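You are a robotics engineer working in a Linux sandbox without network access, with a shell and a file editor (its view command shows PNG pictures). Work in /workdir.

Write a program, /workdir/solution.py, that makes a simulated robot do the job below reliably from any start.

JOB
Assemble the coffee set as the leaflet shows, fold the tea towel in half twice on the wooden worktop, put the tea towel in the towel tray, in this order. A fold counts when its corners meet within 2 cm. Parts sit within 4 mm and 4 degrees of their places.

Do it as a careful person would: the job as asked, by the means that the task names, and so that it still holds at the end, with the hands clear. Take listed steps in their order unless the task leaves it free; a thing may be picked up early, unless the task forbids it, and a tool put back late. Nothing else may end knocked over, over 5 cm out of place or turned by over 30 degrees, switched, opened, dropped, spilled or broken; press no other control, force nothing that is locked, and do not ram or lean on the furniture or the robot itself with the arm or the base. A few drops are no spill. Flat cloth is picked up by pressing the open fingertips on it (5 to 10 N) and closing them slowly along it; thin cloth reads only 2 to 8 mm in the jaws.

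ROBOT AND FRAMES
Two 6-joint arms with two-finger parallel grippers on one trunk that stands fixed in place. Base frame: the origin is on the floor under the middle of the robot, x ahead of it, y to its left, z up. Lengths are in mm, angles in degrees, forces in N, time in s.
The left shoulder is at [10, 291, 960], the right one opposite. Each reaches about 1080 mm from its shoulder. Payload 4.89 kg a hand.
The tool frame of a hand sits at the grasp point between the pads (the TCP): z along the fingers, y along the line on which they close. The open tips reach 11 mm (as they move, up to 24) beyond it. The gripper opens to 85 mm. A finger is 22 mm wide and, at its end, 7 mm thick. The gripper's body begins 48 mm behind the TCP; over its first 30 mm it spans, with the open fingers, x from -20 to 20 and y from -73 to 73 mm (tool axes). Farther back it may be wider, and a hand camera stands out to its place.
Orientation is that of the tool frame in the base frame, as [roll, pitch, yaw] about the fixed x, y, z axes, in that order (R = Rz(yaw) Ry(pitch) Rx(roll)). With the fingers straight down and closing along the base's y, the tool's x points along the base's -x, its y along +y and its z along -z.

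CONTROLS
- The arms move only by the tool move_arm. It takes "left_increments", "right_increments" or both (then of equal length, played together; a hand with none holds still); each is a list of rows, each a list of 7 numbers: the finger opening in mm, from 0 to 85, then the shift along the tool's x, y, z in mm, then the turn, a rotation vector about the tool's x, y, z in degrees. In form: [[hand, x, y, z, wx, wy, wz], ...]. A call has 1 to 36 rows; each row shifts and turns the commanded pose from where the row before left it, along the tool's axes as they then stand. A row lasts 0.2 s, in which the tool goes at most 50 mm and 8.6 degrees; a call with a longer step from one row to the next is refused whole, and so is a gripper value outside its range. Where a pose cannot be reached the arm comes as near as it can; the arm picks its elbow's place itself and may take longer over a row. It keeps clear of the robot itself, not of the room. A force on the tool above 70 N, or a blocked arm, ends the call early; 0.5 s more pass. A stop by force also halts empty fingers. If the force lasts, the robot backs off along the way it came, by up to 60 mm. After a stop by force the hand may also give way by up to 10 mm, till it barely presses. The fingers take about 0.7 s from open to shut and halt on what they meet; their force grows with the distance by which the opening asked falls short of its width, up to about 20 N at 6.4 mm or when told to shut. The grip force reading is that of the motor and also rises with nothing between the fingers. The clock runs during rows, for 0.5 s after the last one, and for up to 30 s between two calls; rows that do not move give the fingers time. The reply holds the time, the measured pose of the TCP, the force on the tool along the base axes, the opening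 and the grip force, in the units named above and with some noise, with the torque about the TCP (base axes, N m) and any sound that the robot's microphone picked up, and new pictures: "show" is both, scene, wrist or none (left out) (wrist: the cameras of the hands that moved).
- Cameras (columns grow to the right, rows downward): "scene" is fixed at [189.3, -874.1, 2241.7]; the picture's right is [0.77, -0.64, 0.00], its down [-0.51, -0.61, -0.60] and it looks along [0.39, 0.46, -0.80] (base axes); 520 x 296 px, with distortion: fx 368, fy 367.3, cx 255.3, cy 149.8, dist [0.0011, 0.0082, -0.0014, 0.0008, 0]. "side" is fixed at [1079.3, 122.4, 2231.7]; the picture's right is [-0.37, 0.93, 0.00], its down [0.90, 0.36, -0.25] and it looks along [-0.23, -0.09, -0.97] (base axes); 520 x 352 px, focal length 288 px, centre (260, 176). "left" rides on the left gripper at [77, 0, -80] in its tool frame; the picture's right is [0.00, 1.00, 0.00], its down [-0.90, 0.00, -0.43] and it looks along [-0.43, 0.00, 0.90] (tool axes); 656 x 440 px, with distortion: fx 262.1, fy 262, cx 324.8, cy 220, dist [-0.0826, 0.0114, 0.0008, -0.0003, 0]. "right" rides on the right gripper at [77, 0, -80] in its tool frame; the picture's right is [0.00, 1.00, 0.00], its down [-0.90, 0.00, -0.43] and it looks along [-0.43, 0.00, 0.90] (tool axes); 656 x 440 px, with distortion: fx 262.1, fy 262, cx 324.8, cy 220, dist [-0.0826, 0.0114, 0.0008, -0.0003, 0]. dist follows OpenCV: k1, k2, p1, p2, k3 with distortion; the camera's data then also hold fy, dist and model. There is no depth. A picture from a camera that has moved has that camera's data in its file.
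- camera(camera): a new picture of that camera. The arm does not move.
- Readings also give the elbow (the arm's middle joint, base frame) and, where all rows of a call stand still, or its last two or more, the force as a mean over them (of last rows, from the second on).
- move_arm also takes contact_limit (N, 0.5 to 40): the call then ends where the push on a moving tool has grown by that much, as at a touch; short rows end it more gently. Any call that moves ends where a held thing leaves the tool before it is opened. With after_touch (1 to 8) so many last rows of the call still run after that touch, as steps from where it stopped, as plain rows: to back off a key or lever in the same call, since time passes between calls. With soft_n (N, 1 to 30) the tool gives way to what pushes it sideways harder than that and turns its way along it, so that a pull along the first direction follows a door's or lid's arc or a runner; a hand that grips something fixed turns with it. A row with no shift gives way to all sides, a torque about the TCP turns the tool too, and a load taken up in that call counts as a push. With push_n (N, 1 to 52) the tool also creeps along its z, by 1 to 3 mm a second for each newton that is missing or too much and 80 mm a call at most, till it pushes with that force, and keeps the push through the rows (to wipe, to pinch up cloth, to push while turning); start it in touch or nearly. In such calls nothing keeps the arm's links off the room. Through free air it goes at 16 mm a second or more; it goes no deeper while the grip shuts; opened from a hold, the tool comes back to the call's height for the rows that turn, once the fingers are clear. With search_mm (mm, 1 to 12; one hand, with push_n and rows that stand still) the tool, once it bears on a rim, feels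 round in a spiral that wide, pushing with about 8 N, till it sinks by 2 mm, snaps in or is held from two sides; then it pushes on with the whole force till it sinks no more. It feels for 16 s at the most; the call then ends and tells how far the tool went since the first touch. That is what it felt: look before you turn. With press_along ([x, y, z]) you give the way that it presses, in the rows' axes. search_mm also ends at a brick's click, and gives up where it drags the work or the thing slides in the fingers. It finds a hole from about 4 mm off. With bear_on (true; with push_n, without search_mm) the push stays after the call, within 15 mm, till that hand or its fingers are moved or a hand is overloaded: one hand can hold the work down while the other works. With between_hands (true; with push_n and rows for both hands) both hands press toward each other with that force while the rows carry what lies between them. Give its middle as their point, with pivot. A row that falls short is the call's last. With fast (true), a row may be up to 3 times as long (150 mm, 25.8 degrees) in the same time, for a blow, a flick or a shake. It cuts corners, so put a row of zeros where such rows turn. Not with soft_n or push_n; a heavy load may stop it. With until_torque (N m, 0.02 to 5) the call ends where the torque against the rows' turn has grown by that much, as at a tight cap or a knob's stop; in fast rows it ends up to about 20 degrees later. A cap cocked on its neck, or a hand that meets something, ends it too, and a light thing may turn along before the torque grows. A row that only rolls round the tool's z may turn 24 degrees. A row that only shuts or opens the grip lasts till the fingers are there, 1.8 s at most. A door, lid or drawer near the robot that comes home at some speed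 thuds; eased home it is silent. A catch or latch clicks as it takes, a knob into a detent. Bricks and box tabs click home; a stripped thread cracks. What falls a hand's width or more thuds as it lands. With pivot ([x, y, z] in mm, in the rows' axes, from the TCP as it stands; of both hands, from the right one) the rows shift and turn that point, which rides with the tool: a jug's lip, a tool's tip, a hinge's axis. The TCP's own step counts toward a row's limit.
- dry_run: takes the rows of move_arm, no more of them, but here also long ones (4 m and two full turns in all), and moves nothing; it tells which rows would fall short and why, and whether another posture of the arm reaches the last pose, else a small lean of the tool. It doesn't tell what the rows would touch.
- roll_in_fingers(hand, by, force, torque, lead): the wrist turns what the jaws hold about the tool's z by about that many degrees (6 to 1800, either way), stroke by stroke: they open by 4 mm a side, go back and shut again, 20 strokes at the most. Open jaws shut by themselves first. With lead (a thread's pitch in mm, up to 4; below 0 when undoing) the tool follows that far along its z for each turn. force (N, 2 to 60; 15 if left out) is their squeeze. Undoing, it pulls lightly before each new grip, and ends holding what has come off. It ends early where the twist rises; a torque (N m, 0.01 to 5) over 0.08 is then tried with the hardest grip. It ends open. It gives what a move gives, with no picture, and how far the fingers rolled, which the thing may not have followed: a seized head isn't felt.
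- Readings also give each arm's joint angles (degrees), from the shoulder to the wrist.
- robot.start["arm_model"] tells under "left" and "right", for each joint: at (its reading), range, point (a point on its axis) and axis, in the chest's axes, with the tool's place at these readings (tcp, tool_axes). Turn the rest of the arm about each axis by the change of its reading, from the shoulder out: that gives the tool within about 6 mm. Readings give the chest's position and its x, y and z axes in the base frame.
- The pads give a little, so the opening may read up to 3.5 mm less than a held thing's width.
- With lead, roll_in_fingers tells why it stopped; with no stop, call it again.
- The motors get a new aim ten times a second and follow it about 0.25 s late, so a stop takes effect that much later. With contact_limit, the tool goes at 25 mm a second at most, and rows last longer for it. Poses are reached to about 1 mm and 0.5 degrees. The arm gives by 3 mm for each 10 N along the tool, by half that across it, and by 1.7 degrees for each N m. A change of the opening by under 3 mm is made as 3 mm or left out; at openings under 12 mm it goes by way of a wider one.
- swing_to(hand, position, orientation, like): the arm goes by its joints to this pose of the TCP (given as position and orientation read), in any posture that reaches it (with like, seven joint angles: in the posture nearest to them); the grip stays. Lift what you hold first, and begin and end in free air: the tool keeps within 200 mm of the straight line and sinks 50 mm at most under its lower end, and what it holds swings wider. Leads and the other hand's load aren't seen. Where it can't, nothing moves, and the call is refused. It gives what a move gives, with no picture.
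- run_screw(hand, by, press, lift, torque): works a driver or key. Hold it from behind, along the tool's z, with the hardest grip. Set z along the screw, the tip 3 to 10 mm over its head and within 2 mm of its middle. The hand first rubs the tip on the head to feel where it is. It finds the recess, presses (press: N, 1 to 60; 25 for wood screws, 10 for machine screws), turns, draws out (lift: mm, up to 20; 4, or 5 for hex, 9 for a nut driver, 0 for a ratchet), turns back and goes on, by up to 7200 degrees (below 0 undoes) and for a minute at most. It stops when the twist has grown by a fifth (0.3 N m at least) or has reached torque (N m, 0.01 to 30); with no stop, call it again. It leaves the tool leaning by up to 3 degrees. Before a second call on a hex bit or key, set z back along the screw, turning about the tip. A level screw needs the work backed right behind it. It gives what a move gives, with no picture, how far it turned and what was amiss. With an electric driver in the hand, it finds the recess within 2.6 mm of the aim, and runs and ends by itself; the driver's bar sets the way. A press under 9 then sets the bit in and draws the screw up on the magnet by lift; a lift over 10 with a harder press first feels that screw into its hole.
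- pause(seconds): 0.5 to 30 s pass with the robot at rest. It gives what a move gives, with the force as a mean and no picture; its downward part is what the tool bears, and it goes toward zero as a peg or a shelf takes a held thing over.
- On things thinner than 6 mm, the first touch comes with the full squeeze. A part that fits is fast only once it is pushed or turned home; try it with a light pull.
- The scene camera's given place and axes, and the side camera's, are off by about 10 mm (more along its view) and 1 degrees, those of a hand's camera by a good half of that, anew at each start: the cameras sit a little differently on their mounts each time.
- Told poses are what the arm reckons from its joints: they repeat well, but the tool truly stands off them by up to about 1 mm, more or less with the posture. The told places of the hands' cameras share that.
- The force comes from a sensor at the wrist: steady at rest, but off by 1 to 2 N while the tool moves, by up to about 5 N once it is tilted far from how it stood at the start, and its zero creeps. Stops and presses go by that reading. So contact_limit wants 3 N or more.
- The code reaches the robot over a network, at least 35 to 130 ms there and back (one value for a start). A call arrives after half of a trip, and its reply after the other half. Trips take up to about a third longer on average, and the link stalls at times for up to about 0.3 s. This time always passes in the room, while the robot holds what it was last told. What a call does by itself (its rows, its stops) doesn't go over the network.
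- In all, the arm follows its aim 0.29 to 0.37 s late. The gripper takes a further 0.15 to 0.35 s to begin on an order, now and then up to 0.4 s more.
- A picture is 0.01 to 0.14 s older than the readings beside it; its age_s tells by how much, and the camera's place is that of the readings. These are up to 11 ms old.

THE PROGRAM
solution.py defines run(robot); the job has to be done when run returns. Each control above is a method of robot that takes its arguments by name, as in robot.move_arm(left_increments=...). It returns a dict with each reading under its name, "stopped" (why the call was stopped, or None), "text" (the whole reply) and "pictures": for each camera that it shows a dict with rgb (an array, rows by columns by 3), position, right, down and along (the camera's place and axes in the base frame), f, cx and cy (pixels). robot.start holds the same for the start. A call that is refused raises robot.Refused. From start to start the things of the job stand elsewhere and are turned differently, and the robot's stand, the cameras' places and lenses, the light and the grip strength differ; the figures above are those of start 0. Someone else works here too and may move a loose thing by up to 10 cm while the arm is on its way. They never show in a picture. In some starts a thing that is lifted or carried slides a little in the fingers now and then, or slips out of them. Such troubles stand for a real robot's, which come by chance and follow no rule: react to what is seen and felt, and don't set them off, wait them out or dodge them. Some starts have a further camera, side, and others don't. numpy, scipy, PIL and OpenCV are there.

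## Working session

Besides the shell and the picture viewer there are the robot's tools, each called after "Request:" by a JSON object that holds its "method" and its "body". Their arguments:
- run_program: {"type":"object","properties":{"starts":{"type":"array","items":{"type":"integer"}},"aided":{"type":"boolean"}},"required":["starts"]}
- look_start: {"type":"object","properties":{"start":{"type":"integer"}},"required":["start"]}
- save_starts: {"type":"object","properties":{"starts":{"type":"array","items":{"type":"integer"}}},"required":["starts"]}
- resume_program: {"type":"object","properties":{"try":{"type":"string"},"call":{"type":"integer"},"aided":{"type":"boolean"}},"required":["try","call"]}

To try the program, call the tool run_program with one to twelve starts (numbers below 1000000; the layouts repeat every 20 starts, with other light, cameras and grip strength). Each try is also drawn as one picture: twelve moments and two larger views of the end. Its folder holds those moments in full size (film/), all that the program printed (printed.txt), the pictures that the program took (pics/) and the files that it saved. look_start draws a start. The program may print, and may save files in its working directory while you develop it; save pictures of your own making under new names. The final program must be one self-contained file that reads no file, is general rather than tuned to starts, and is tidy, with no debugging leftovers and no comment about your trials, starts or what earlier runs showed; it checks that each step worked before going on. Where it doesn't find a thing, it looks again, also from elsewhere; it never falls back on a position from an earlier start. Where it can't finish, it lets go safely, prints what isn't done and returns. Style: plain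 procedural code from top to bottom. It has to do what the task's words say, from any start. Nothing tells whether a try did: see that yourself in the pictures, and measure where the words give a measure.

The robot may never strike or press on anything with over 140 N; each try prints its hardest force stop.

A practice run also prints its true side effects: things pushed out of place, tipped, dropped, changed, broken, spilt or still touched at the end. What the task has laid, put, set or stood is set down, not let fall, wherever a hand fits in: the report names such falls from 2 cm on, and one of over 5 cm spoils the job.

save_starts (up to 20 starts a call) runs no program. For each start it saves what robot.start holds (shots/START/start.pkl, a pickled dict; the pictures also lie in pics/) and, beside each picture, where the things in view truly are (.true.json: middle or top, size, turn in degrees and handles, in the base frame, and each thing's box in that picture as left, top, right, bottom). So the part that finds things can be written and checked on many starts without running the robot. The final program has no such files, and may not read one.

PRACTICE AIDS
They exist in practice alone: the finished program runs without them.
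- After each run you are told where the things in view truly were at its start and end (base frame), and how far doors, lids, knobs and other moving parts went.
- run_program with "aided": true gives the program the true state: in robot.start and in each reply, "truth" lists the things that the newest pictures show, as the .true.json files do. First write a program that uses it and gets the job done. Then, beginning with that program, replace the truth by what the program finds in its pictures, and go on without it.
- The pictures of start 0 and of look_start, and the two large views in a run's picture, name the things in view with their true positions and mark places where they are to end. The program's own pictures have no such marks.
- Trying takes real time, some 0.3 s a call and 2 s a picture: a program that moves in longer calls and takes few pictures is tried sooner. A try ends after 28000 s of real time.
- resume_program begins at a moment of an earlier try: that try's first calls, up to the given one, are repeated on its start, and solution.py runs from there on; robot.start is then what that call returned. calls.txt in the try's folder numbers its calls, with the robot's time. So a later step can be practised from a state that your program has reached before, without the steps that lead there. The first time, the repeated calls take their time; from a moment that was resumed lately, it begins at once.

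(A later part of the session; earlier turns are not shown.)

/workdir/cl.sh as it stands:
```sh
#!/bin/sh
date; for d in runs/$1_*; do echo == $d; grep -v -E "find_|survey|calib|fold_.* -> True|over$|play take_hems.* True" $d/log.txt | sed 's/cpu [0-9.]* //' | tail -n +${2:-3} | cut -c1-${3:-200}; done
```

Request:
{"method": "run_program", "body": {"starts": [0,2,6,20,22,26,40,42,46,60,62,66], "aided": true}}

```text
start 0: the program ran to its end; ended at 163 s after 48 calls; force stops 0; side effects: none; picture: runs/027_start0/film.png
truly, at the start (base frame, mm): serving board middle [790.0, -372.0, 916.0], turned -84.0 degrees; tasting glass middle [705.0, -215.0, 945.0], turned 51.0 degrees; filter saucer middle [912.0, -424.0, 919.0], turned -157.0 degrees; filter chamber middle [664.0, -522.0, 936.0], turned 176.0 degrees; filter press middle [765.0, -549.0, 930.0], turned -149.0 degrees; filter lid middle [666.0, -414.0, 923.0], turned 2.0 degrees; milk pot middle [814.0, -162.0, 932.0], turned -63.0 degrees; tea towel middle [883.0, 91.0, 911.0], its own corners [[720.0, -110.0, 911.0], [1021.0, -120.0, 911.0], [1039.0, 283.0, 911.0], [738.0, 292.0, 911.0]], 100% lying open; wooden worktop top [890.0, -9.0, 910.0], turned -90.0 degrees; towel tray top [823.0, 460.0, 914.0], turned -91.0 degrees
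truly, at the end (base frame, mm): serving board middle [790.0, -372.0, 916.0], turned -84.0 degrees; tasting glass middle [705.0, -215.0, 945.0], turned 51.0 degrees; filter saucer middle [912.0, -424.0, 919.0], turned -157.0 degrees; filter chamber middle [664.0, -522.0, 936.0], turned 176.0 degrees; filter press middle [765.0, -549.0, 930.0], turned -149.0 degrees; filter lid middle [666.0, -414.0, 923.0], turned 2.0 degrees; milk pot middle [814.0, -162.0, 932.0], turned -63.0 degrees; tea towel middle [793.0, 491.0, 920.0], its own corners [[703.0, 402.0, 915.0], [710.0, 408.0, 927.0], [718.0, 400.0, 921.0], [732.0, 408.0, 930.0]], 26% lying open; wooden worktop top [890.0, -9.0, 910.0], turned -90.0 degrees; towel tray top [823.0, 460.0, 914.0], turned -91.0 degrees; towel tray middle [823.0, 460.0, 925.0], turned -91.0 degrees; washing-up liquid middle [1120.0, 380.0, 1022.0], turned -90.0 degrees
truly, parts that move: top sink unit drawer slides from 0 (shut) to 475 (open) mm: 0 at the start, 0 to 0 on the way, 0 at the end; second sink unit drawer slides from 0 (shut) to 475 (open) mm: 0 at the start, 0 to 0 on the way, 0 at the end; third sink unit drawer slides from 0 (shut) to 475 (open) mm: 0 at the start, 0 to 0 on the way, 0 at the end; tap lever turns from 0 (shut) to 40 (open) degrees: 0 at the start, 0 to 0 on the way, 0 at the end; tap spout turns from 0 (shut) to 60 (open) degrees: 0 at the start, 0 to 0 on the way, 0 at the end

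start 2: the program ran to its end; ended at 156 s after 48 calls; force stops 0; side effects: none; picture: runs/027_start2/film.png
truly, at the start (base frame, mm): serving board middle [737.0, -395.0, 916.0], turned -85.0 degrees; tasting glass middle [905.0, -456.0, 945.0], turned 89.0 degrees; filter saucer middle [837.0, -570.0, 919.0], turned -160.0 degrees; filter chamber middle [891.0, -311.0, 936.0], turned -90.0 degrees; filter press middle [638.0, -535.0, 930.0], turned -180.0 degrees; filter lid middle [624.0, -246.0, 923.0], turned 11.0 degrees; milk pot middle [862.0, -215.0, 932.0], turned -155.0 degrees; tea towel middle [817.0, 44.0, 911.0], its own corners [[659.0, -161.0, 911.0], [961.0, -163.0, 911.0], [968.0, 240.0, 911.0], [667.0, 241.0, 911.0]], 100% lying open; wooden worktop top [890.0, -59.0, 910.0], turned -90.0 degrees; towel tray top [803.0, 401.0, 914.0], turned -89.0 degrees
truly, at the end (base frame, mm): serving board middle [737.0, -395.0, 916.0], turned -85.0 degrees; tasting glass middle [905.0, -456.0, 945.0], turned 89.0 degrees; filter saucer middle [837.0, -570.0, 919.0], turned -160.0 degrees; filter chamber middle [891.0, -311.0, 936.0], turned -90.0 degrees; filter press middle [638.0, -535.0, 930.0], turned -180.0 degrees; filter lid middle [624.0, -246.0, 923.0], turned 11.0 degrees; milk pot middle [862.0, -215.0, 932.0], turned -155.0 degrees; tea towel middle [779.0, 436.0, 920.0], its own corners [[705.0, 347.0, 915.0], [710.0, 350.0, 925.0], [706.0, 334.0, 922.0], [716.0, 336.0, 923.0]], 26% lying open; wooden worktop top [890.0, -59.0, 910.0], turned -90.0 degrees; towel tray top [803.0, 403.0, 914.0], turned -89.0 degrees; towel tray middle [803.0, 403.0, 925.0], turned -89.0 degrees; washing-up liquid middle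 [1120.0, 330.0, 1022.0], turned -90.0 degrees
truly, parts that move: top sink unit drawer slides from 0 (shut) to 475 (open) mm: 0 at the start, 0 to 0 on the way, 0 at the end; tap spout turns from 0 (shut) to 60 (open) degrees: 0 at the start, 0 to 0 on the way, 0 at the end; second sink unit drawer slides from 0 (shut) to 475 (open) mm: 0 at the start, 0 to 0 on the way, 0 at the end; third sink unit drawer slides from 0 (shut) to 475 (open) mm: 0 at the start, 0 to 0 on the way, 0 at the end

start 6: the program ran to its end; ended at 158 s after 50 calls; force stops 0; side effects: none; picture: runs/027_start6/film.png
truly, at the start (base frame, mm): serving board middle [795.0, -364.0, 916.0], turned -99.0 degrees; tasting glass middle [906.0, -289.0, 945.0], turned -164.0 degrees; filter saucer middle [816.0, -512.0, 919.0], turned 9.0 degrees; filter chamber middle [808.0, -159.0, 936.0], turned 131.0 degrees; filter press middle [692.0, -501.0, 931.0], turned 27.0 degrees; filter lid middle [898.0, -374.0, 923.0], turned -174.0 degrees; milk pot middle [658.0, -427.0, 932.0], turned -5.0 degrees; tea towel middle [870.0, 101.0, 911.0], its own corners [[712.0, -104.0, 911.0], [1013.0, -107.0, 911.0], [1022.0, 296.0, 911.0], [721.0, 298.0, 911.0]], 100% lying open; wooden worktop top [890.0, -9.0, 910.0], turned -90.0 degrees; towel tray top [762.0, 459.0, 914.0], turned -91.0 degrees
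truly, at the end (base frame, mm): serving board middle [795.0, -364.0, 916.0], turned -99.0 degrees; tasting glass middle [906.0, -289.0, 945.0], turned -164.0 degrees; filter saucer middle [816.0, -512.0, 919.0], turned 9.0 degrees; filter chamber middle [808.0, -159.0, 936.0], turned 131.0 degrees; filter press middle [692.0, -501.0, 931.0], turned 27.0 degrees; filter lid middle [898.0, -374.0, 923.0], turned -174.0 degrees; milk pot middle [658.0, -427.0, 932.0], turned -5.0 degrees; tea towel middle [739.0, 487.0, 919.0], its own corners [[654.0, 397.0, 915.0], [664.0, 399.0, 926.0], [658.0, 400.0, 923.0], [676.0, 408.0, 933.0]], 26% lying open; wooden worktop top [890.0, -9.0, 910.0], turned -90.0 degrees; towel tray top [762.0, 460.0, 914.0], turned -91.0 degrees; towel tray middle [762.0, 460.0, 925.0], turned -91.0 degrees; washing-up liquid middle [1120.0, 380.0, 1022.0], turned -90.0 degrees
truly, parts that move: top sink unit drawer slides from 0 (shut) to 475 (open) mm: 0 at the start, 0 to 0 on the way, 0 at the end; second sink unit drawer slides from 0 (shut) to 475 (open) mm: 0 at the start, 0 to 0 on the way, 0 at the end; third sink unit drawer slides from 0 (shut) to 475 (open) mm: 0 at the start, 0 to 0 on the way, 0 at the end

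start 20: the program ran to its end; ended at 151 s after 45 calls; force stops 0; side effects: tea towel is still touched; picture: runs/027_start20/film.png
truly, at the start (base frame, mm): serving board middle [790.0, -372.0, 916.0], turned -84.0 degrees; tasting glass middle [705.0, -215.0, 945.0], turned 51.0 degrees; filter saucer middle [912.0, -424.0, 919.0], turned -157.0 degrees; filter chamber middle [664.0, -522.0, 936.0], turned 176.0 degrees; filter press middle [765.0, -549.0, 930.0], turned -149.0 degrees; filter lid middle [666.0, -414.0, 923.0], turned 2.0 degrees; milk pot middle [814.0, -162.0, 932.0], turned -63.0 degrees; tea towel middle [883.0, 91.0, 911.0], its own corners [[720.0, -110.0, 911.0], [1021.0, -120.0, 911.0], [1039.0, 283.0, 911.0], [738.0, 292.0, 911.0]], 100% lying open; wooden worktop top [890.0, -9.0, 910.0], turned -90.0 degrees; towel tray top [823.0, 460.0, 914.0], turned -91.0 degrees
truly, at the end (base frame, mm): serving board middle [790.0, -372.0, 916.0], turned -84.0 degrees; tasting glass middle [705.0, -215.0, 945.0], turned 51.0 degrees; filter saucer middle [912.0, -424.0, 919.0], turned -157.0 degrees; filter chamber middle [664.0, -522.0, 936.0], turned 176.0 degrees; filter press middle [765.0, -549.0, 930.0], turned -149.0 degrees; filter lid middle [666.0, -414.0, 923.0], turned 2.0 degrees; milk pot middle [814.0, -162.0, 932.0], turned -63.0 degrees; tea towel middle [710.0, -107.0, 1015.0], its own corners [[637.0, -82.0, 917.0], [642.0, -101.0, 924.0], [648.0, -103.0, 916.0], [662.0, -114.0, 929.0]], 7% lying open; wooden worktop top [890.0, -9.0, 910.0], turned -90.0 degrees; towel tray top [823.0, 460.0, 914.0], turned -91.0 degrees; top sink unit drawer middle [822.0, -154.0, 777.0], slid to 0.0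 (shut 0.0, open 475.0)
truly, parts that move: top sink unit drawer slides from 0 (shut) to 475 (open) mm: 0 at the start, 0 to 0 on the way, 0 at the end; second sink unit drawer slides from 0 (shut) to 475 (open) mm: 0 at the start, 0 to 0 on the way, 0 at the end; third sink unit drawer slides from 0 (shut) to 475 (open) mm: 0 at the start, 0 to 0 on the way, 0 at the end

start 22: the program ran to its end; ended at 143 s after 45 calls; force stops 0; side effects: tea towel is still touched; picture: runs/027_start22/film.png
truly, at the start (base frame, mm): serving board middle [737.0, -395.0, 916.0], turned -85.0 degrees; tasting glass middle [905.0, -456.0, 945.0], turned 89.0 degrees; filter saucer middle [837.0, -570.0, 919.0], turned -160.0 degrees; filter chamber middle [891.0, -311.0, 936.0], turned -90.0 degrees; filter press middle [638.0, -535.0, 930.0], turned -180.0 degrees; filter lid middle [624.0, -246.0, 923.0], turned 11.0 degrees; milk pot middle [862.0, -215.0, 932.0], turned -155.0 degrees; tea towel middle [817.0, 44.0, 911.0], its own corners [[659.0, -161.0, 911.0], [961.0, -163.0, 911.0], [968.0, 240.0, 911.0], [667.0, 241.0, 911.0]], 100% lying open; wooden worktop top [890.0, -59.0, 910.0], turned -90.0 degrees; towel tray top [803.0, 401.0, 914.0], turned -89.0 degrees
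truly, at the end (base frame, mm): serving board middle [737.0, -395.0, 916.0], turned -85.0 degrees; tasting glass middle [905.0, -456.0, 945.0], turned 89.0 degrees; filter saucer middle [837.0, -570.0, 919.0], turned -160.0 degrees; filter chamber middle [891.0, -311.0, 936.0], turned -90.0 degrees; filter press middle [638.0, -535.0, 930.0], turned -180.0 degrees; filter lid middle [624.0, -246.0, 923.0], turned 11.0 degrees; milk pot middle [862.0, -215.0, 932.0], turned -155.0 degrees; tea towel middle [709.0, -141.0, 989.0], its own corners [[642.0, -186.0, 911.0], [644.0, -185.0, 921.0], [636.0, -186.0, 919.0], [642.0, -184.0, 927.0]], 11% lying open; wooden worktop top [890.0, -59.0, 910.0], turned -90.0 degrees; towel tray top [803.0, 401.0, 914.0], turned -89.0 degrees; top sink unit drawer middle [822.0, -204.0, 777.0], slid to 0.0 (shut 0.0, open 475.0)
truly, parts that move: top sink unit drawer slides from 0 (shut) to 475 (open) mm: 0 at the start, 0 to 0 on the way, 0 at the end; tap spout turns from 0 (shut) to 60 (open) degrees: 0 at the start, 0 to 0 on the way, 0 at the end; second sink unit drawer slides from 0 (shut) to 475 (open) mm: 0 at the start, 0 to 0 on the way, 0 at the end; third sink unit drawer slides from 0 (shut) to 475 (open) mm: 0 at the start, 0 to 0 on the way, 0 at the end

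start 26: the program ran to its end; ended at 145 s after 45 calls; force stops 0; side effects: tea towel is still touched; picture: runs/027_start26/film.png
truly, at the start (base frame, mm): serving board middle [795.0, -364.0, 916.0], turned -99.0 degrees; tasting glass middle [906.0, -289.0, 945.0], turned -164.0 degrees; filter saucer middle [816.0, -512.0, 919.0], turned 9.0 degrees; filter chamber middle [808.0, -159.0, 936.0], turned 131.0 degrees; filter press middle [692.0, -501.0, 931.0], turned 27.0 degrees; filter lid middle [898.0, -374.0, 923.0], turned -174.0 degrees; milk pot middle [658.0, -427.0, 932.0], turned -5.0 degrees; tea towel middle [870.0, 101.0, 911.0], its own corners [[712.0, -104.0, 911.0], [1013.0, -107.0, 911.0], [1022.0, 296.0, 911.0], [721.0, 298.0, 911.0]], 100% lying open; wooden worktop top [890.0, -9.0, 910.0], turned -90.0 degrees; towel tray top [762.0, 459.0, 914.0], turned -91.0 degrees
truly, at the end (base frame, mm): serving board middle [795.0, -364.0, 916.0], turned -99.0 degrees; tasting glass middle [906.0, -289.0, 945.0], turned -164.0 degrees; filter saucer middle [816.0, -512.0, 919.0], turned 9.0 degrees; filter chamber middle [808.0, -159.0, 936.0], turned 131.0 degrees; filter press middle [692.0, -501.0, 931.0], turned 27.0 degrees; filter lid middle [898.0, -374.0, 923.0], turned -174.0 degrees; milk pot middle [658.0, -427.0, 932.0], turned -5.0 degrees; tea towel middle [696.0, -99.0, 1032.0], its own corners [[624.0, -73.0, 918.0], [638.0, -83.0, 941.0], [645.0, -80.0, 937.0], [638.0, -86.0, 950.0]], 7% lying open; wooden worktop top [890.0, -9.0, 910.0], turned -90.0 degrees; towel tray top [762.0, 459.0, 914.0], turned -91.0 degrees; top sink unit drawer middle [822.0, -154.0, 777.0], slid to 0.0 (shut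 0.0, open 475.0)
truly, parts that move: top sink unit drawer slides from 0 (shut) to 475 (open) mm: 0 at the start, 0 to 0 on the way, 0 at the end; second sink unit drawer slides from 0 (shut) to 475 (open) mm: 0 at the start, 0 to 0 on the way, 0 at the end; third sink unit drawer slides from 0 (shut) to 475 (open) mm: 0 at the start, 0 to 0 on the way, 0 at the end

start 40: the program ran to its end; ended at 144 s after 43 calls; force stops 0; side effects: none; picture: runs/027_start40/film.png
truly, at the start (base frame, mm): serving board middle [790.0, -372.0, 916.0], turned -84.0 degrees; tasting glass middle [705.0, -215.0, 945.0], turned 51.0 degrees; filter saucer middle [912.0, -424.0, 919.0], turned -157.0 degrees; filter chamber middle [664.0, -522.0, 936.0], turned 176.0 degrees; filter press middle [765.0, -549.0, 930.0], turned -149.0 degrees; filter lid middle [666.0, -414.0, 923.0], turned 2.0 degrees; milk pot middle [814.0, -162.0, 932.0], turned -63.0 degrees; tea towel middle [883.0, 91.0, 911.0], its own corners [[720.0, -110.0, 911.0], [1021.0, -120.0, 911.0], [1039.0, 283.0, 911.0], [738.0, 292.0, 911.0]], 100% lying open; wooden worktop top [890.0, -9.0, 910.0], turned -90.0 degrees; towel tray top [823.0, 460.0, 914.0], turned -91.0 degrees
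truly, at the end (base frame, mm): serving board middle [790.0, -372.0, 916.0], turned -84.0 degrees; tasting glass middle [705.0, -215.0, 945.0], turned 51.0 degrees; filter saucer middle [912.0, -424.0, 919.0], turned -157.0 degrees; filter chamber middle [664.0, -522.0, 936.0], turned 176.0 degrees; filter press middle [765.0, -549.0, 930.0], turned -149.0 degrees; filter lid middle [666.0, -414.0, 923.0], turned 2.0 degrees; milk pot middle [814.0, -162.0, 932.0], turned -63.0 degrees; tea towel middle [706.0, -34.0, 915.0], its own corners [[617.0, -128.0, 911.0], [625.0, -125.0, 922.0], [640.0, -130.0, 918.0], [690.0, -31.0, 920.0]], 26% lying open; wooden worktop top [890.0, -9.0, 910.0], turned -90.0 degrees; towel tray top [823.0, 460.0, 914.0], turned -91.0 degrees; top sink unit drawer middle [822.0, -154.0, 777.0], slid to 0.0 (shut 0.0, open 475.0); towel tray middle [823.0, 460.0, 925.0], turned -91.0 degrees; second sink unit drawer middle [822.0, -154.0, 633.0], slid to 0.0 (shut 0.0, open 475.0)
truly, parts that move: top sink unit drawer slides from 0 (shut) to 475 (open) mm: 0 at the start, 0 to 0 on the way, 0 at the end; second sink unit drawer slides from 0 (shut) to 475 (open) mm: 0 at the start, 0 to 0 on the way, 0 at the end; third sink unit drawer slides from 0 (shut) to 475 (open) mm: 0 at the start, 0 to 0 on the way, 0 at the end

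start 42: the program ran to its end; ended at 142 s after 45 calls; force stops 0; side effects: tea towel is still touched; picture: runs/027_start42/film.png
truly, at the start (base frame, mm): serving board middle [737.0, -395.0, 916.0], turned -85.0 degrees; tasting glass middle [905.0, -456.0, 945.0], turned 89.0 degrees; filter saucer middle [837.0, -570.0, 919.0], turned -160.0 degrees; filter chamber middle [891.0, -311.0, 936.0], turned -90.0 degrees; filter press middle [638.0, -535.0, 930.0], turned -180.0 degrees; filter lid middle [624.0, -246.0, 923.0], turned 11.0 degrees; milk pot middle [862.0, -215.0, 932.0], turned -155.0 degrees; tea towel middle [817.0, 44.0, 911.0], its own corners [[659.0, -161.0, 911.0], [961.0, -163.0, 911.0], [968.0, 240.0, 911.0], [667.0, 241.0, 911.0]], 100% lying open; wooden worktop top [890.0, -59.0, 910.0], turned -90.0 degrees; towel tray top [803.0, 401.0, 914.0], turned -89.0 degrees
truly, at the end (base frame, mm): serving board middle [737.0, -395.0, 916.0], turned -85.0 degrees; tasting glass middle [905.0, -456.0, 945.0], turned 89.0 degrees; filter saucer middle [837.0, -570.0, 919.0], turned -160.0 degrees; filter chamber middle [891.0, -311.0, 936.0], turned -90.0 degrees; filter press middle [638.0, -535.0, 930.0], turned -180.0 degrees; filter lid middle [624.0, -246.0, 923.0], turned 11.0 degrees; milk pot middle [862.0, -215.0, 932.0], turned -155.0 degrees; tea towel middle [708.0, -140.0, 985.0], its own corners [[643.0, -193.0, 911.0], [647.0, -191.0, 921.0], [639.0, -195.0, 918.0], [641.0, -188.0, 927.0]], 11% lying open; wooden worktop top [890.0, -59.0, 910.0], turned -90.0 degrees; towel tray top [803.0, 401.0, 914.0], turned -89.0 degrees; top sink unit drawer middle [822.0, -204.0, 777.0], slid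 to 0.0 (shut 0.0, open 475.0)
truly, parts that move: top sink unit drawer slides from 0 (shut) to 475 (open) mm: 0 at the start, 0 to 0 on the way, 0 at the end; tap spout turns from 0 (shut) to 60 (open) degrees: 0 at the start, 0 to 0 on the way, 0 at the end; second sink unit drawer slides from 0 (shut) to 475 (open) mm: 0 at the start, 0 to 0 on the way, 0 at the end; third sink unit drawer slides from 0 (shut) to 475 (open) mm: 0 at the start, 0 to 0 on the way, 0 at the end

start 46: the program ran to its end; ended at 141 s after 47 calls; force stops 0; side effects: tea towel is still touched; picture: runs/027_start46/film.png
truly, at the start (base frame, mm): serving board middle [795.0, -364.0, 916.0], turned -99.0 degrees; tasting glass middle [906.0, -289.0, 945.0], turned -164.0 degrees; filter saucer middle [816.0, -512.0, 919.0], turned 9.0 degrees; filter chamber middle [808.0, -159.0, 936.0], turned 131.0 degrees; filter press middle [692.0, -501.0, 931.0], turned 27.0 degrees; filter lid middle [898.0, -374.0, 923.0], turned -174.0 degrees; milk pot middle [658.0, -427.0, 932.0], turned -5.0 degrees; tea towel middle [870.0, 101.0, 911.0], its own corners [[712.0, -104.0, 911.0], [1013.0, -107.0, 911.0], [1022.0, 296.0, 911.0], [721.0, 298.0, 911.0]], 100% lying open; wooden worktop top [890.0, -9.0, 910.0], turned -90.0 degrees; towel tray top [762.0, 459.0, 914.0], turned -91.0 degrees
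truly, at the end (base frame, mm): serving board middle [795.0, -364.0, 916.0], turned -99.0 degrees; tasting glass middle [906.0, -289.0, 945.0], turned -164.0 degrees; filter saucer middle [816.0, -512.0, 919.0], turned 9.0 degrees; filter chamber middle [808.0, -159.0, 936.0], turned 131.0 degrees; filter press middle [692.0, -501.0, 931.0], turned 27.0 degrees; filter lid middle [898.0, -374.0, 923.0], turned -174.0 degrees; milk pot middle [658.0, -427.0, 932.0], turned -5.0 degrees; tea towel middle [707.0, -91.0, 1013.0], its own corners [[628.0, -84.0, 911.0], [636.0, -100.0, 914.0], [627.0, -101.0, 928.0], [634.0, -106.0, 943.0]], 5% lying open; wooden worktop top [890.0, -9.0, 910.0], turned -90.0 degrees; towel tray top [762.0, 459.0, 914.0], turned -91.0 degrees; top sink unit drawer middle [822.0, -154.0, 777.0], slid to 0.0 (shut 0.0, open 475.0)
truly, parts that move: top sink unit drawer slides from 0 (shut) to 475 (open) mm: 0 at the start, 0 to 0 on the way, 0 at the end; second sink unit drawer slides from 0 (shut) to 475 (open) mm: 0 at the start, 0 to 0 on the way, 0 at the end; third sink unit drawer slides from 0 (shut) to 475 (open) mm: 0 at the start, 0 to 0 on the way, 0 at the end

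start 60: the program ran to its end; ended at 158 s after 48 calls; force stops 0; side effects: none; picture: runs/027_start60/film.png
truly, at the start (base frame, mm): serving board middle [790.0, -372.0, 916.0], turned -84.0 degrees; tasting glass middle [705.0, -215.0, 945.0], turned 51.0 degrees; filter saucer middle [912.0, -424.0, 919.0], turned -157.0 degrees; filter chamber middle [664.0, -522.0, 936.0], turned 176.0 degrees; filter press middle [765.0, -549.0, 930.0], turned -149.0 degrees; filter lid middle [666.0, -414.0, 923.0], turned 2.0 degrees; milk pot middle [814.0, -162.0, 932.0], turned -63.0 degrees; tea towel middle [883.0, 91.0, 911.0], its own corners [[720.0, -110.0, 911.0], [1021.0, -120.0, 911.0], [1039.0, 283.0, 911.0], [738.0, 292.0, 911.0]], 100% lying open; wooden worktop top [890.0, -9.0, 910.0], turned -90.0 degrees; towel tray top [823.0, 460.0, 914.0], turned -91.0 degrees
truly, at the end (base frame, mm): serving board middle [790.0, -372.0, 916.0], turned -84.0 degrees; tasting glass middle [705.0, -215.0, 945.0], turned 51.0 degrees; filter saucer middle [912.0, -424.0, 919.0], turned -157.0 degrees; filter chamber middle [664.0, -522.0, 936.0], turned 176.0 degrees; filter press middle [765.0, -549.0, 930.0], turned -149.0 degrees; filter lid middle [666.0, -414.0, 923.0], turned 2.0 degrees; milk pot middle [814.0, -162.0, 932.0], turned -63.0 degrees; tea towel middle [800.0, 492.0, 920.0], its own corners [[714.0, 390.0, 915.0], [720.0, 405.0, 926.0], [734.0, 397.0, 920.0], [750.0, 481.0, 919.0]], 25% lying open; wooden worktop top [890.0, -9.0, 910.0], turned -90.0 degrees; towel tray top [822.0, 465.0, 914.0], turned -92.0 degrees; towel tray middle [822.0, 465.0, 925.0], turned -92.0 degrees; washing-up liquid middle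 [1120.0, 380.0, 1022.0], turned -90.0 degrees
truly, parts that move: top sink unit drawer slides from 0 (shut) to 475 (open) mm: 0 at the start, 0 to 0 on the way, 0 at the end; second sink unit drawer slides from 0 (shut) to 475 (open) mm: 0 at the start, 0 to 0 on the way, 0 at the end; third sink unit drawer slides from 0 (shut) to 475 (open) mm: 0 at the start, 0 to 0 on the way, 0 at the end; tap lever turns from 0 (shut) to 40 (open) degrees: 0 at the start, 0 to 0 on the way, 0 at the end; tap spout turns from 0 (shut) to 60 (open) degrees: 0 at the start, 0 to 0 on the way, 0 at the end

start 62: the program ran to its end; ended at 155 s after 49 calls; force stops 0; side effects: none; picture: runs/027_start62/film.png
truly, at the start (base frame, mm): serving board middle [737.0, -395.0, 916.0], turned -85.0 degrees; tasting glass middle [905.0, -456.0, 945.0], turned 89.0 degrees; filter saucer middle [837.0, -570.0, 919.0], turned -160.0 degrees; filter chamber middle [891.0, -311.0, 936.0], turned -90.0 degrees; filter press middle [638.0, -535.0, 930.0], turned -180.0 degrees; filter lid middle [624.0, -246.0, 923.0], turned 11.0 degrees; milk pot middle [862.0, -215.0, 932.0], turned -155.0 degrees; tea towel middle [817.0, 44.0, 911.0], its own corners [[659.0, -161.0, 911.0], [961.0, -163.0, 911.0], [968.0, 240.0, 911.0], [667.0, 241.0, 911.0]], 100% lying open; wooden worktop top [890.0, -59.0, 910.0], turned -90.0 degrees; towel tray top [803.0, 401.0, 914.0], turned -89.0 degrees
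truly, at the end (base frame, mm): serving board middle [737.0, -395.0, 916.0], turned -85.0 degrees; tasting glass middle [905.0, -456.0, 945.0], turned 89.0 degrees; filter saucer middle [837.0, -570.0, 919.0], turned -160.0 degrees; filter chamber middle [891.0, -311.0, 936.0], turned -90.0 degrees; filter press middle [638.0, -535.0, 930.0], turned -180.0 degrees; filter lid middle [624.0, -246.0, 923.0], turned 11.0 degrees; milk pot middle [862.0, -215.0, 932.0], turned -155.0 degrees; tea towel middle [767.0, 426.0, 918.0], its own corners [[695.0, 324.0, 915.0], [699.0, 327.0, 926.0], [690.0, 330.0, 925.0], [699.0, 336.0, 929.0]], 27% lying open; wooden worktop top [890.0, -59.0, 910.0], turned -90.0 degrees; towel tray top [803.0, 407.0, 914.0], turned -89.0 degrees; towel tray middle [803.0, 407.0, 925.0], turned -89.0 degrees; washing-up liquid middle [1120.0, 330.0, 1022.0], turned -90.0 degrees
truly, parts that move: top sink unit drawer slides from 0 (shut) to 475 (open) mm: 0 at the start, 0 to 0 on the way, 0 at the end; tap spout turns from 0 (shut) to 60 (open) degrees: 0 at the start, 0 to 0 on the way, 0 at the end; second sink unit drawer slides from 0 (shut) to 475 (open) mm: 0 at the start, 0 to 0 on the way, 0 at the end; third sink unit drawer slides from 0 (shut) to 475 (open) mm: 0 at the start, 0 to 0 on the way, 0 at the end; tap lever turns from 0 (shut) to 40 (open) degrees: 0 at the start, 0 to 0 on the way, 0 at the end

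start 66: the program ran to its end; ended at 160 s after 48 calls; force stops 0; side effects: none; picture: runs/027_start66/film.png
truly, at the start (base frame, mm): serving board middle [795.0, -364.0, 916.0], turned -99.0 degrees; tasting glass middle [906.0, -289.0, 945.0], turned -164.0 degrees; filter saucer middle [816.0, -512.0, 919.0], turned 9.0 degrees; filter chamber middle [808.0, -159.0, 936.0], turned 131.0 degrees; filter press middle [692.0, -501.0, 931.0], turned 27.0 degrees; filter lid middle [898.0, -374.0, 923.0], turned -174.0 degrees; milk pot middle [658.0, -427.0, 932.0], turned -5.0 degrees; tea towel middle [870.0, 101.0, 911.0], its own corners [[712.0, -104.0, 911.0], [1013.0, -107.0, 911.0], [1022.0, 296.0, 911.0], [721.0, 298.0, 911.0]], 100% lying open; wooden worktop top [890.0, -9.0, 910.0], turned -90.0 degrees; towel tray top [762.0, 459.0, 914.0], turned -91.0 degrees
truly, at the end (base frame, mm): serving board middle [795.0, -364.0, 916.0], turned -99.0 degrees; tasting glass middle [906.0, -289.0, 945.0], turned -164.0 degrees; filter saucer middle [816.0, -512.0, 919.0], turned 9.0 degrees; filter chamber middle [808.0, -159.0, 936.0], turned 131.0 degrees; filter press middle [692.0, -501.0, 931.0], turned 27.0 degrees; filter lid middle [898.0, -374.0, 923.0], turned -174.0 degrees; milk pot middle [658.0, -427.0, 932.0], turned -5.0 degrees; tea towel middle [734.0, 478.0, 919.0], its own corners [[643.0, 379.0, 915.0], [653.0, 380.0, 928.0], [669.0, 388.0, 920.0], [687.0, 416.0, 919.0]], 28% lying open; wooden worktop top [890.0, -9.0, 910.0], turned -90.0 degrees; towel tray top [762.0, 464.0, 914.0], turned -92.0 degrees; towel tray middle [762.0, 464.0, 925.0], turned -92.0 degrees; washing-up liquid middle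 [1120.0, 380.0, 1022.0], turned -90.0 degrees
truly, parts that move: top sink unit drawer slides from 0 (shut) to 475 (open) mm: 0 at the start, 0 to 0 on the way, 0 at the end; second sink unit drawer slides from 0 (shut) to 475 (open) mm: 0 at the start, 0 to 0 on the way, 0 at the end; third sink unit drawer slides from 0 (shut) to 475 (open) mm: 0 at the start, 0 to 0 on the way, 0 at the end
```

```bash
cd /workdir; ./cl.sh 027 4 | sed 's/-> ([^T]*TRUE//; s/ # / /'
```

```text
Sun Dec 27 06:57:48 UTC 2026
== runs/027_start0
  72.2 see_towel  c0(-13,-114,-15) c1(-6,+4,-1) c3(-15,287,-19) c2-c3(-9,+1,-11) top 16 MAX 9
  95.7 take_hems right -> True 8.4
 102.2 pinch [left] 30 -> True [8.0]
 126.0 see_stack  c0(-13,-127,-34) c1(-12,+3,-23) c2(-5,-4,-11) c3(-1,+0,10) top 25 MAX 12
 138.8   play see_stack  False None ('left', '[ 755.1  -35.9 1081.8    0.2   -0.1   -0.2]', 'to', '[ 762.8  -36.  1096.     0.     0.     0. ]', 'F', [-0.5, 0.7, -0.3], 'w', 85.3)
 138.8 see_stack  c0(42,-128,1) c1(+6,+4,12) c2(+16,-4,7) c3(+29,+1,17) top 25 MAX 29
 146.0 pinch [left] 44 -> True [6.1]
 163.2 see_stack  c0(129,402,5) c1(+7,+6,17) c2(+15,-2,11) c3(+29,+6,20) top 43 MAX 30
== runs/027_start2
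  71.1 see_towel  c0(-12,-162,-11) c1(-3,+4,4) c3(-14,241,-8) c2-c3(-9,-2,-3) top 16 MAX 9
  90.1 take_hems right -> True 6.1
  96.5 pinch [left] 30 -> True [2.9]
 120.0 see_stack  c0(-11,-166,-14) c1(-7,+3,-3) c2(-7,-12,-8) c3(+0,-12,3) top 31 MAX 17
 132.4   play see_stack  False None ('left', '[ 742.5  -78.  1052.8    0.2   -0.    -0.2]', 'to', '[ 765.2  -78.2 1096.     0.     0.     0. ]', 'F', [0.3, 0.2, -0.4], 'w', 85.1)
 132.4 see_stack  c0(66,-166,1) c1(+0,+3,11) c2(-3,-12,6) c3(+7,-11,9) top 31 MAX 16
 139.1 pinch [left] 44 -> True [6.1]
 155.8 see_stack  c0(131,347,5) c1(+5,+3,15) c2(+1,-13,12) c3(+11,-11,13) top 36 MAX 16
== runs/027_start20
  77.0 see_towel  c0(-12,-116,-13) c1(-6,+6,0) c3(-16,286,-20) c2-c3(-9,+2,-12) top 16 MAX 9
  96.0 take_hems right -> True 7.0
 102.7 pinch [left] 30 -> True [8.1]
 127.0 see_stack  c0(-16,-133,-19) c1(-7,+5,-9) c2(-5,-3,-5) c3(+4,+3,11) top 21 MAX 11
 139.8   play see_stack  False None ('left', '[ 756.2  -39.2 1075.6    0.2   -0.    -0.1]', 'to', '[ 766.4  -40.2 1096.     0.     0.     0. ]', 'F', [-0.2, -0.3, 0.5], 'w', 85.1)
 139.8 see_stack  c0(55,-134,1) c1(+2,+5,12) c2(+4,-3,12) c3(+20,+4,17) top 21 MAX 20
 146.9 pinch [left] 44 -> True [8.5]
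 151.1 PRINT Not done: row 1 steps farther than a row can; nothing moved
== runs/027_start22
  74.0 see_towel  c0(-14,-163,-11) c1(-2,+5,4) c3(-15,239,-7) c2-c3(-5,+1,3) top 16 MAX 5
  92.2 take_hems right -> True 2.9
  98.4 pinch [left] 30 -> True [8.0]
 121.5 see_stack  c0(-10,-180,-15) c1(-6,+4,-3) c2(-13,+5,-8) c3(-12,+9,3) top 20 MAX 15
 133.3   play see_stack  False None ('left', '[ 743.7  -80.  1050.4    0.2   -0.2   -0. ]', 'to', '[ 766.6  -79.8 1096.     0.     0.     0. ]', 'F', [-1.2, 0.4, -0.7], 'w', 85.1)
 133.3 see_stack  c0(64,-180,1) c1(+3,+4,12) c2(-6,+5,13) c3(+0,+10,19) top 20 MAX 10
 139.7 pinch [left] 44 -> True [6.7]
 143.2 PRINT Not done: row 1 steps farther than a row can; nothing moved
== runs/027_start26
  72.3 see_towel  c0(-13,-113,-18) c1(-8,+6,-7) c3(-13,288,-23) c2-c3(-8,+2,-16) top 15 MAX 10
  90.9 take_hems right -> True 2.9
  97.3 pinch [left] 30 -> True [7.2]
 121.1 see_stack  c0(-10,-132,-32) c1(-13,+7,-23) c2(-3,+1,-2) c3(+15,+95,14) top 26 MAX 96
 133.6   play see_stack  False None ('left', '[ 755.2  -33.6 1085.5    0.4   -0.    -0.2]', 'to', '[ 759.9  -33.9 1096.     0.     0.     0. ]', 'F', [0.1, 0.3, 0.2], 'w', 84.7)
 133.6 see_stack  c0(45,-133,1) c1(+3,+7,12) c2(+21,+1,6) c3(+41,+96,14) top 27 MAX 104
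 140.5 pinch [left] 44 -> True [5.5]
 144.9 PRINT Not done: row 1 steps farther than a row can; nothing moved
== runs/027_start40
  73.0 see_towel  c0(-11,-113,-23) c1(-9,+4,-5) c3(-15,288,-19) c2-c3(-8,+1,-10) top 15 MAX 10
  91.8 take_hems right -> True 2.9
  98.4 pinch [left] 30 -> True [7.7]
 122.6 see_stack  c0(-9,-127,-42) c1(-13,+3,-30) c2(-9,-2,-11) c3(+37,+96,13) top 22 MAX 108
 136.4 see_stack  c0(43,-128,1) c1(+8,+3,12) c2(+23,-2,8) c3(+73,+97,10) top 23 MAX 121
 143.7 pinch [left] 34 -> False [0.0]
== runs/027_start42
  70.7 see_towel  c0(-14,-162,-10) c1(-2,+4,4) c3(-16,240,-7) c2-c3(-6,+0,3) top 16 MAX 6
  89.9 take_hems right -> True 2.3
  96.3 pinch [left] 30 -> True [5.3]
 119.7 see_stack  c0(-11,-181,-15) c1(-6,+4,-4) c2(-12,+1,-9) c3(-13,+7,0) top 22 MAX 15
 131.7   play see_stack  False None ('left', '[ 742.9  -83.3 1050.2    0.4   -0.2    0.1]', 'to', '[ 766.6  -84.  1096.     0.     0.     0. ]', 'F', [0.3, 0.0, 0.4], 'w', 85.1)
 131.7 see_stack  c0(62,-181,1) c1(+2,+4,12) c2(-6,+1,11) c3(-3,+8,18) top 22 MAX 9
 138.3 pinch [left] 34 -> True [6.5]
 142.3 PRINT Not done: row 1 steps farther than a row can; nothing moved
== runs/027_start46
  68.2 see_towel  c0(-13,-112,-12) c1(-4,+4,2) c3(-15,289,-12) c2-c3(-7,+2,-2) top 16 MAX 7
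  86.6 take_hems right -> True 8.4
  92.7 pinch [left] 30 -> True [4.3]
 115.8 see_stack  c0(-17,-123,-20) c1(-5,+4,-8) c2(-7,+2,-6) c3(+1,+4,7) top 22 MAX 8
 130.3   play see_stack  False None ('left', '[ 759.6  -28.7 1085.4    0.6   -0.3   -0.1]', 'to', '[ 765.8  -29.2 1096.     0.     0.     0. ]', 'F', [-0.1, 0.7, -0.2], 'w', 85.2)
 130.3 see_stack  c0(53,-123,1) c1(+4,+4,12) c2(+2,+2,14) c3(+13,+4,15) top 21 MAX 14
 136.9 pinch [left] 34 -> True [8.1]
 141.1 PRINT Not done: row 1 steps farther than a row can; nothing moved
== runs/027_start6
  70.2 see_towel  c0(-15,-113,-15) c1(-3,+4,0) c3(-16,287,-17) c2-c3(-7,+2,-7) top 16 MAX 7
  89.1 take_hems right -> True 4.0
  95.4 pinch [left] 30 -> True [5.0]
 118.8 see_stack  c0(-13,-129,-24) c1(-8,+3,-10) c2(-9,+2,-10) c3(-1,+4,11) top 19 MAX 9
 132.5   play see_stack  False None ('left', '[ 756.8  -34.9 1080.2    0.2    0.     0.1]', 'to', '[ 765.5  -35.5 1096.     0.     0.     0. ]', 'F', [0.2, -0.3, -0.3], 'w', 85.3)
 132.5 see_stack  c0(52,-131,1) c1(+8,+4,12) c2(+3,+3,10) c3(+20,+6,19) top 20 MAX 21
 140.7 pinch [left] 44 -> True [7.9]
 157.7 see_stack  c0(80,397,5) c1(+10,+2,16) c2(+4,+3,13) c3(+22,+11,23) top 35 MAX 25
== runs/027_start60
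  70.6 see_towel  c0(-14,-113,-17) c1(-5,+5,-3) c3(-13,289,-22) c2-c3(-9,+1,-15) top 16 MAX 9
  90.2 take_hems right -> True 2.3
  96.6 pinch [left] 30 -> True [8.1]
 120.9 see_stack  c0(-12,-131,-29) c1(-13,+5,-15) c2(+1,-2,0) c3(+12,+86,5) top 25 MAX 89
 133.6   play see_stack  False None ('left', '[ 755.3  -35.  1081.7    0.1   -0.1   -0. ]', 'to', '[ 762.   -35.1 1096.     0.     0.     0. ]', 'F', [-0.4, 0.0, 0.0], 'w', 85.1)
 133.6 see_stack  c0(50,-132,1) c1(+7,+4,13) c2(+22,-3,6) c3(+32,+86,5) top 24 MAX 92
 140.5 pinch [left] 34 -> True [5.5]
 157.9 see_stack  c0(140,390,5) c1(+6,+15,16) c2(+20,+7,10) c3(+36,+91,9) top 30 MAX 98
== runs/027_start62
  73.1 see_towel  c0(-13,-163,-9) c1(+1,+4,5) c3(-14,239,-7) c2-c3(-7,+0,2) top 16 MAX 7
  87.1 take_hems right -> True 2.3
  93.7 pinch [left] 30 -> True [4.8]
 118.2 see_stack  c0(-9,-184,-13) c1(-4,+3,1) c2(-15,+2,-4) c3(-9,+3,6) top 22 MAX 15
 131.1   play see_stack  False None ('left', '[ 741.6  -84.5 1048.     0.4   -0.1   -0.1]', 'to', '[ 766.   -85.4 1096.     0.     0.     0. ]', 'F', [-0.4, 0.1, 0.7], 'w', 85.3)
 131.1 see_stack  c0(71,-185,1) c1(+5,+3,12) c2(-9,+3,13) c3(+0,+4,19) top 22 MAX 14
 137.9 pinch [left] 34 -> True [5.7]
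 154.8 see_stack  c0(121,324,5) c1(+4,+3,16) c2(-5,+6,15) c3(+4,+12,19) top 27 MAX 13
== runs/027_start66
  72.1 see_towel  c0(-14,-111,-20) c1(-6,+4,-2) c3(-15,290,-18) c2-c3(-8,+1,-9) top 15 MAX 8
  92.2 take_hems right -> True 2.4
  98.8 pinch [left] 30 -> True [7.9]
 122.9 see_stack  c0(-11,-122,-42) c1(-13,+1,-29) c2(-3,-4,-12) c3(+31,+88,17) top 26 MAX 98
 135.8   play see_stack  False None ('left', '[ 755.7  -31.6 1085.6    0.4    0.1    0.2]', 'to', '[ 761.1  -32.4 1096.     0.     0.     0. ]', 'F', [-0.5, -0.4, 0.2], 'w', 85.2)
 135.8 see_stack  c0(34,-125,1) c1(+8,+2,12) c2(+25,-3,5) c3(+63,+90,15) top 26 MAX 110
 142.8 pinch [left] 34 -> True [7.9]
 159.9 see_stack  c0(69,379,5) c1(+10,+1,18) c2(+26,+9,10) c3(+44,+37,9) top 33 MAX 57
```

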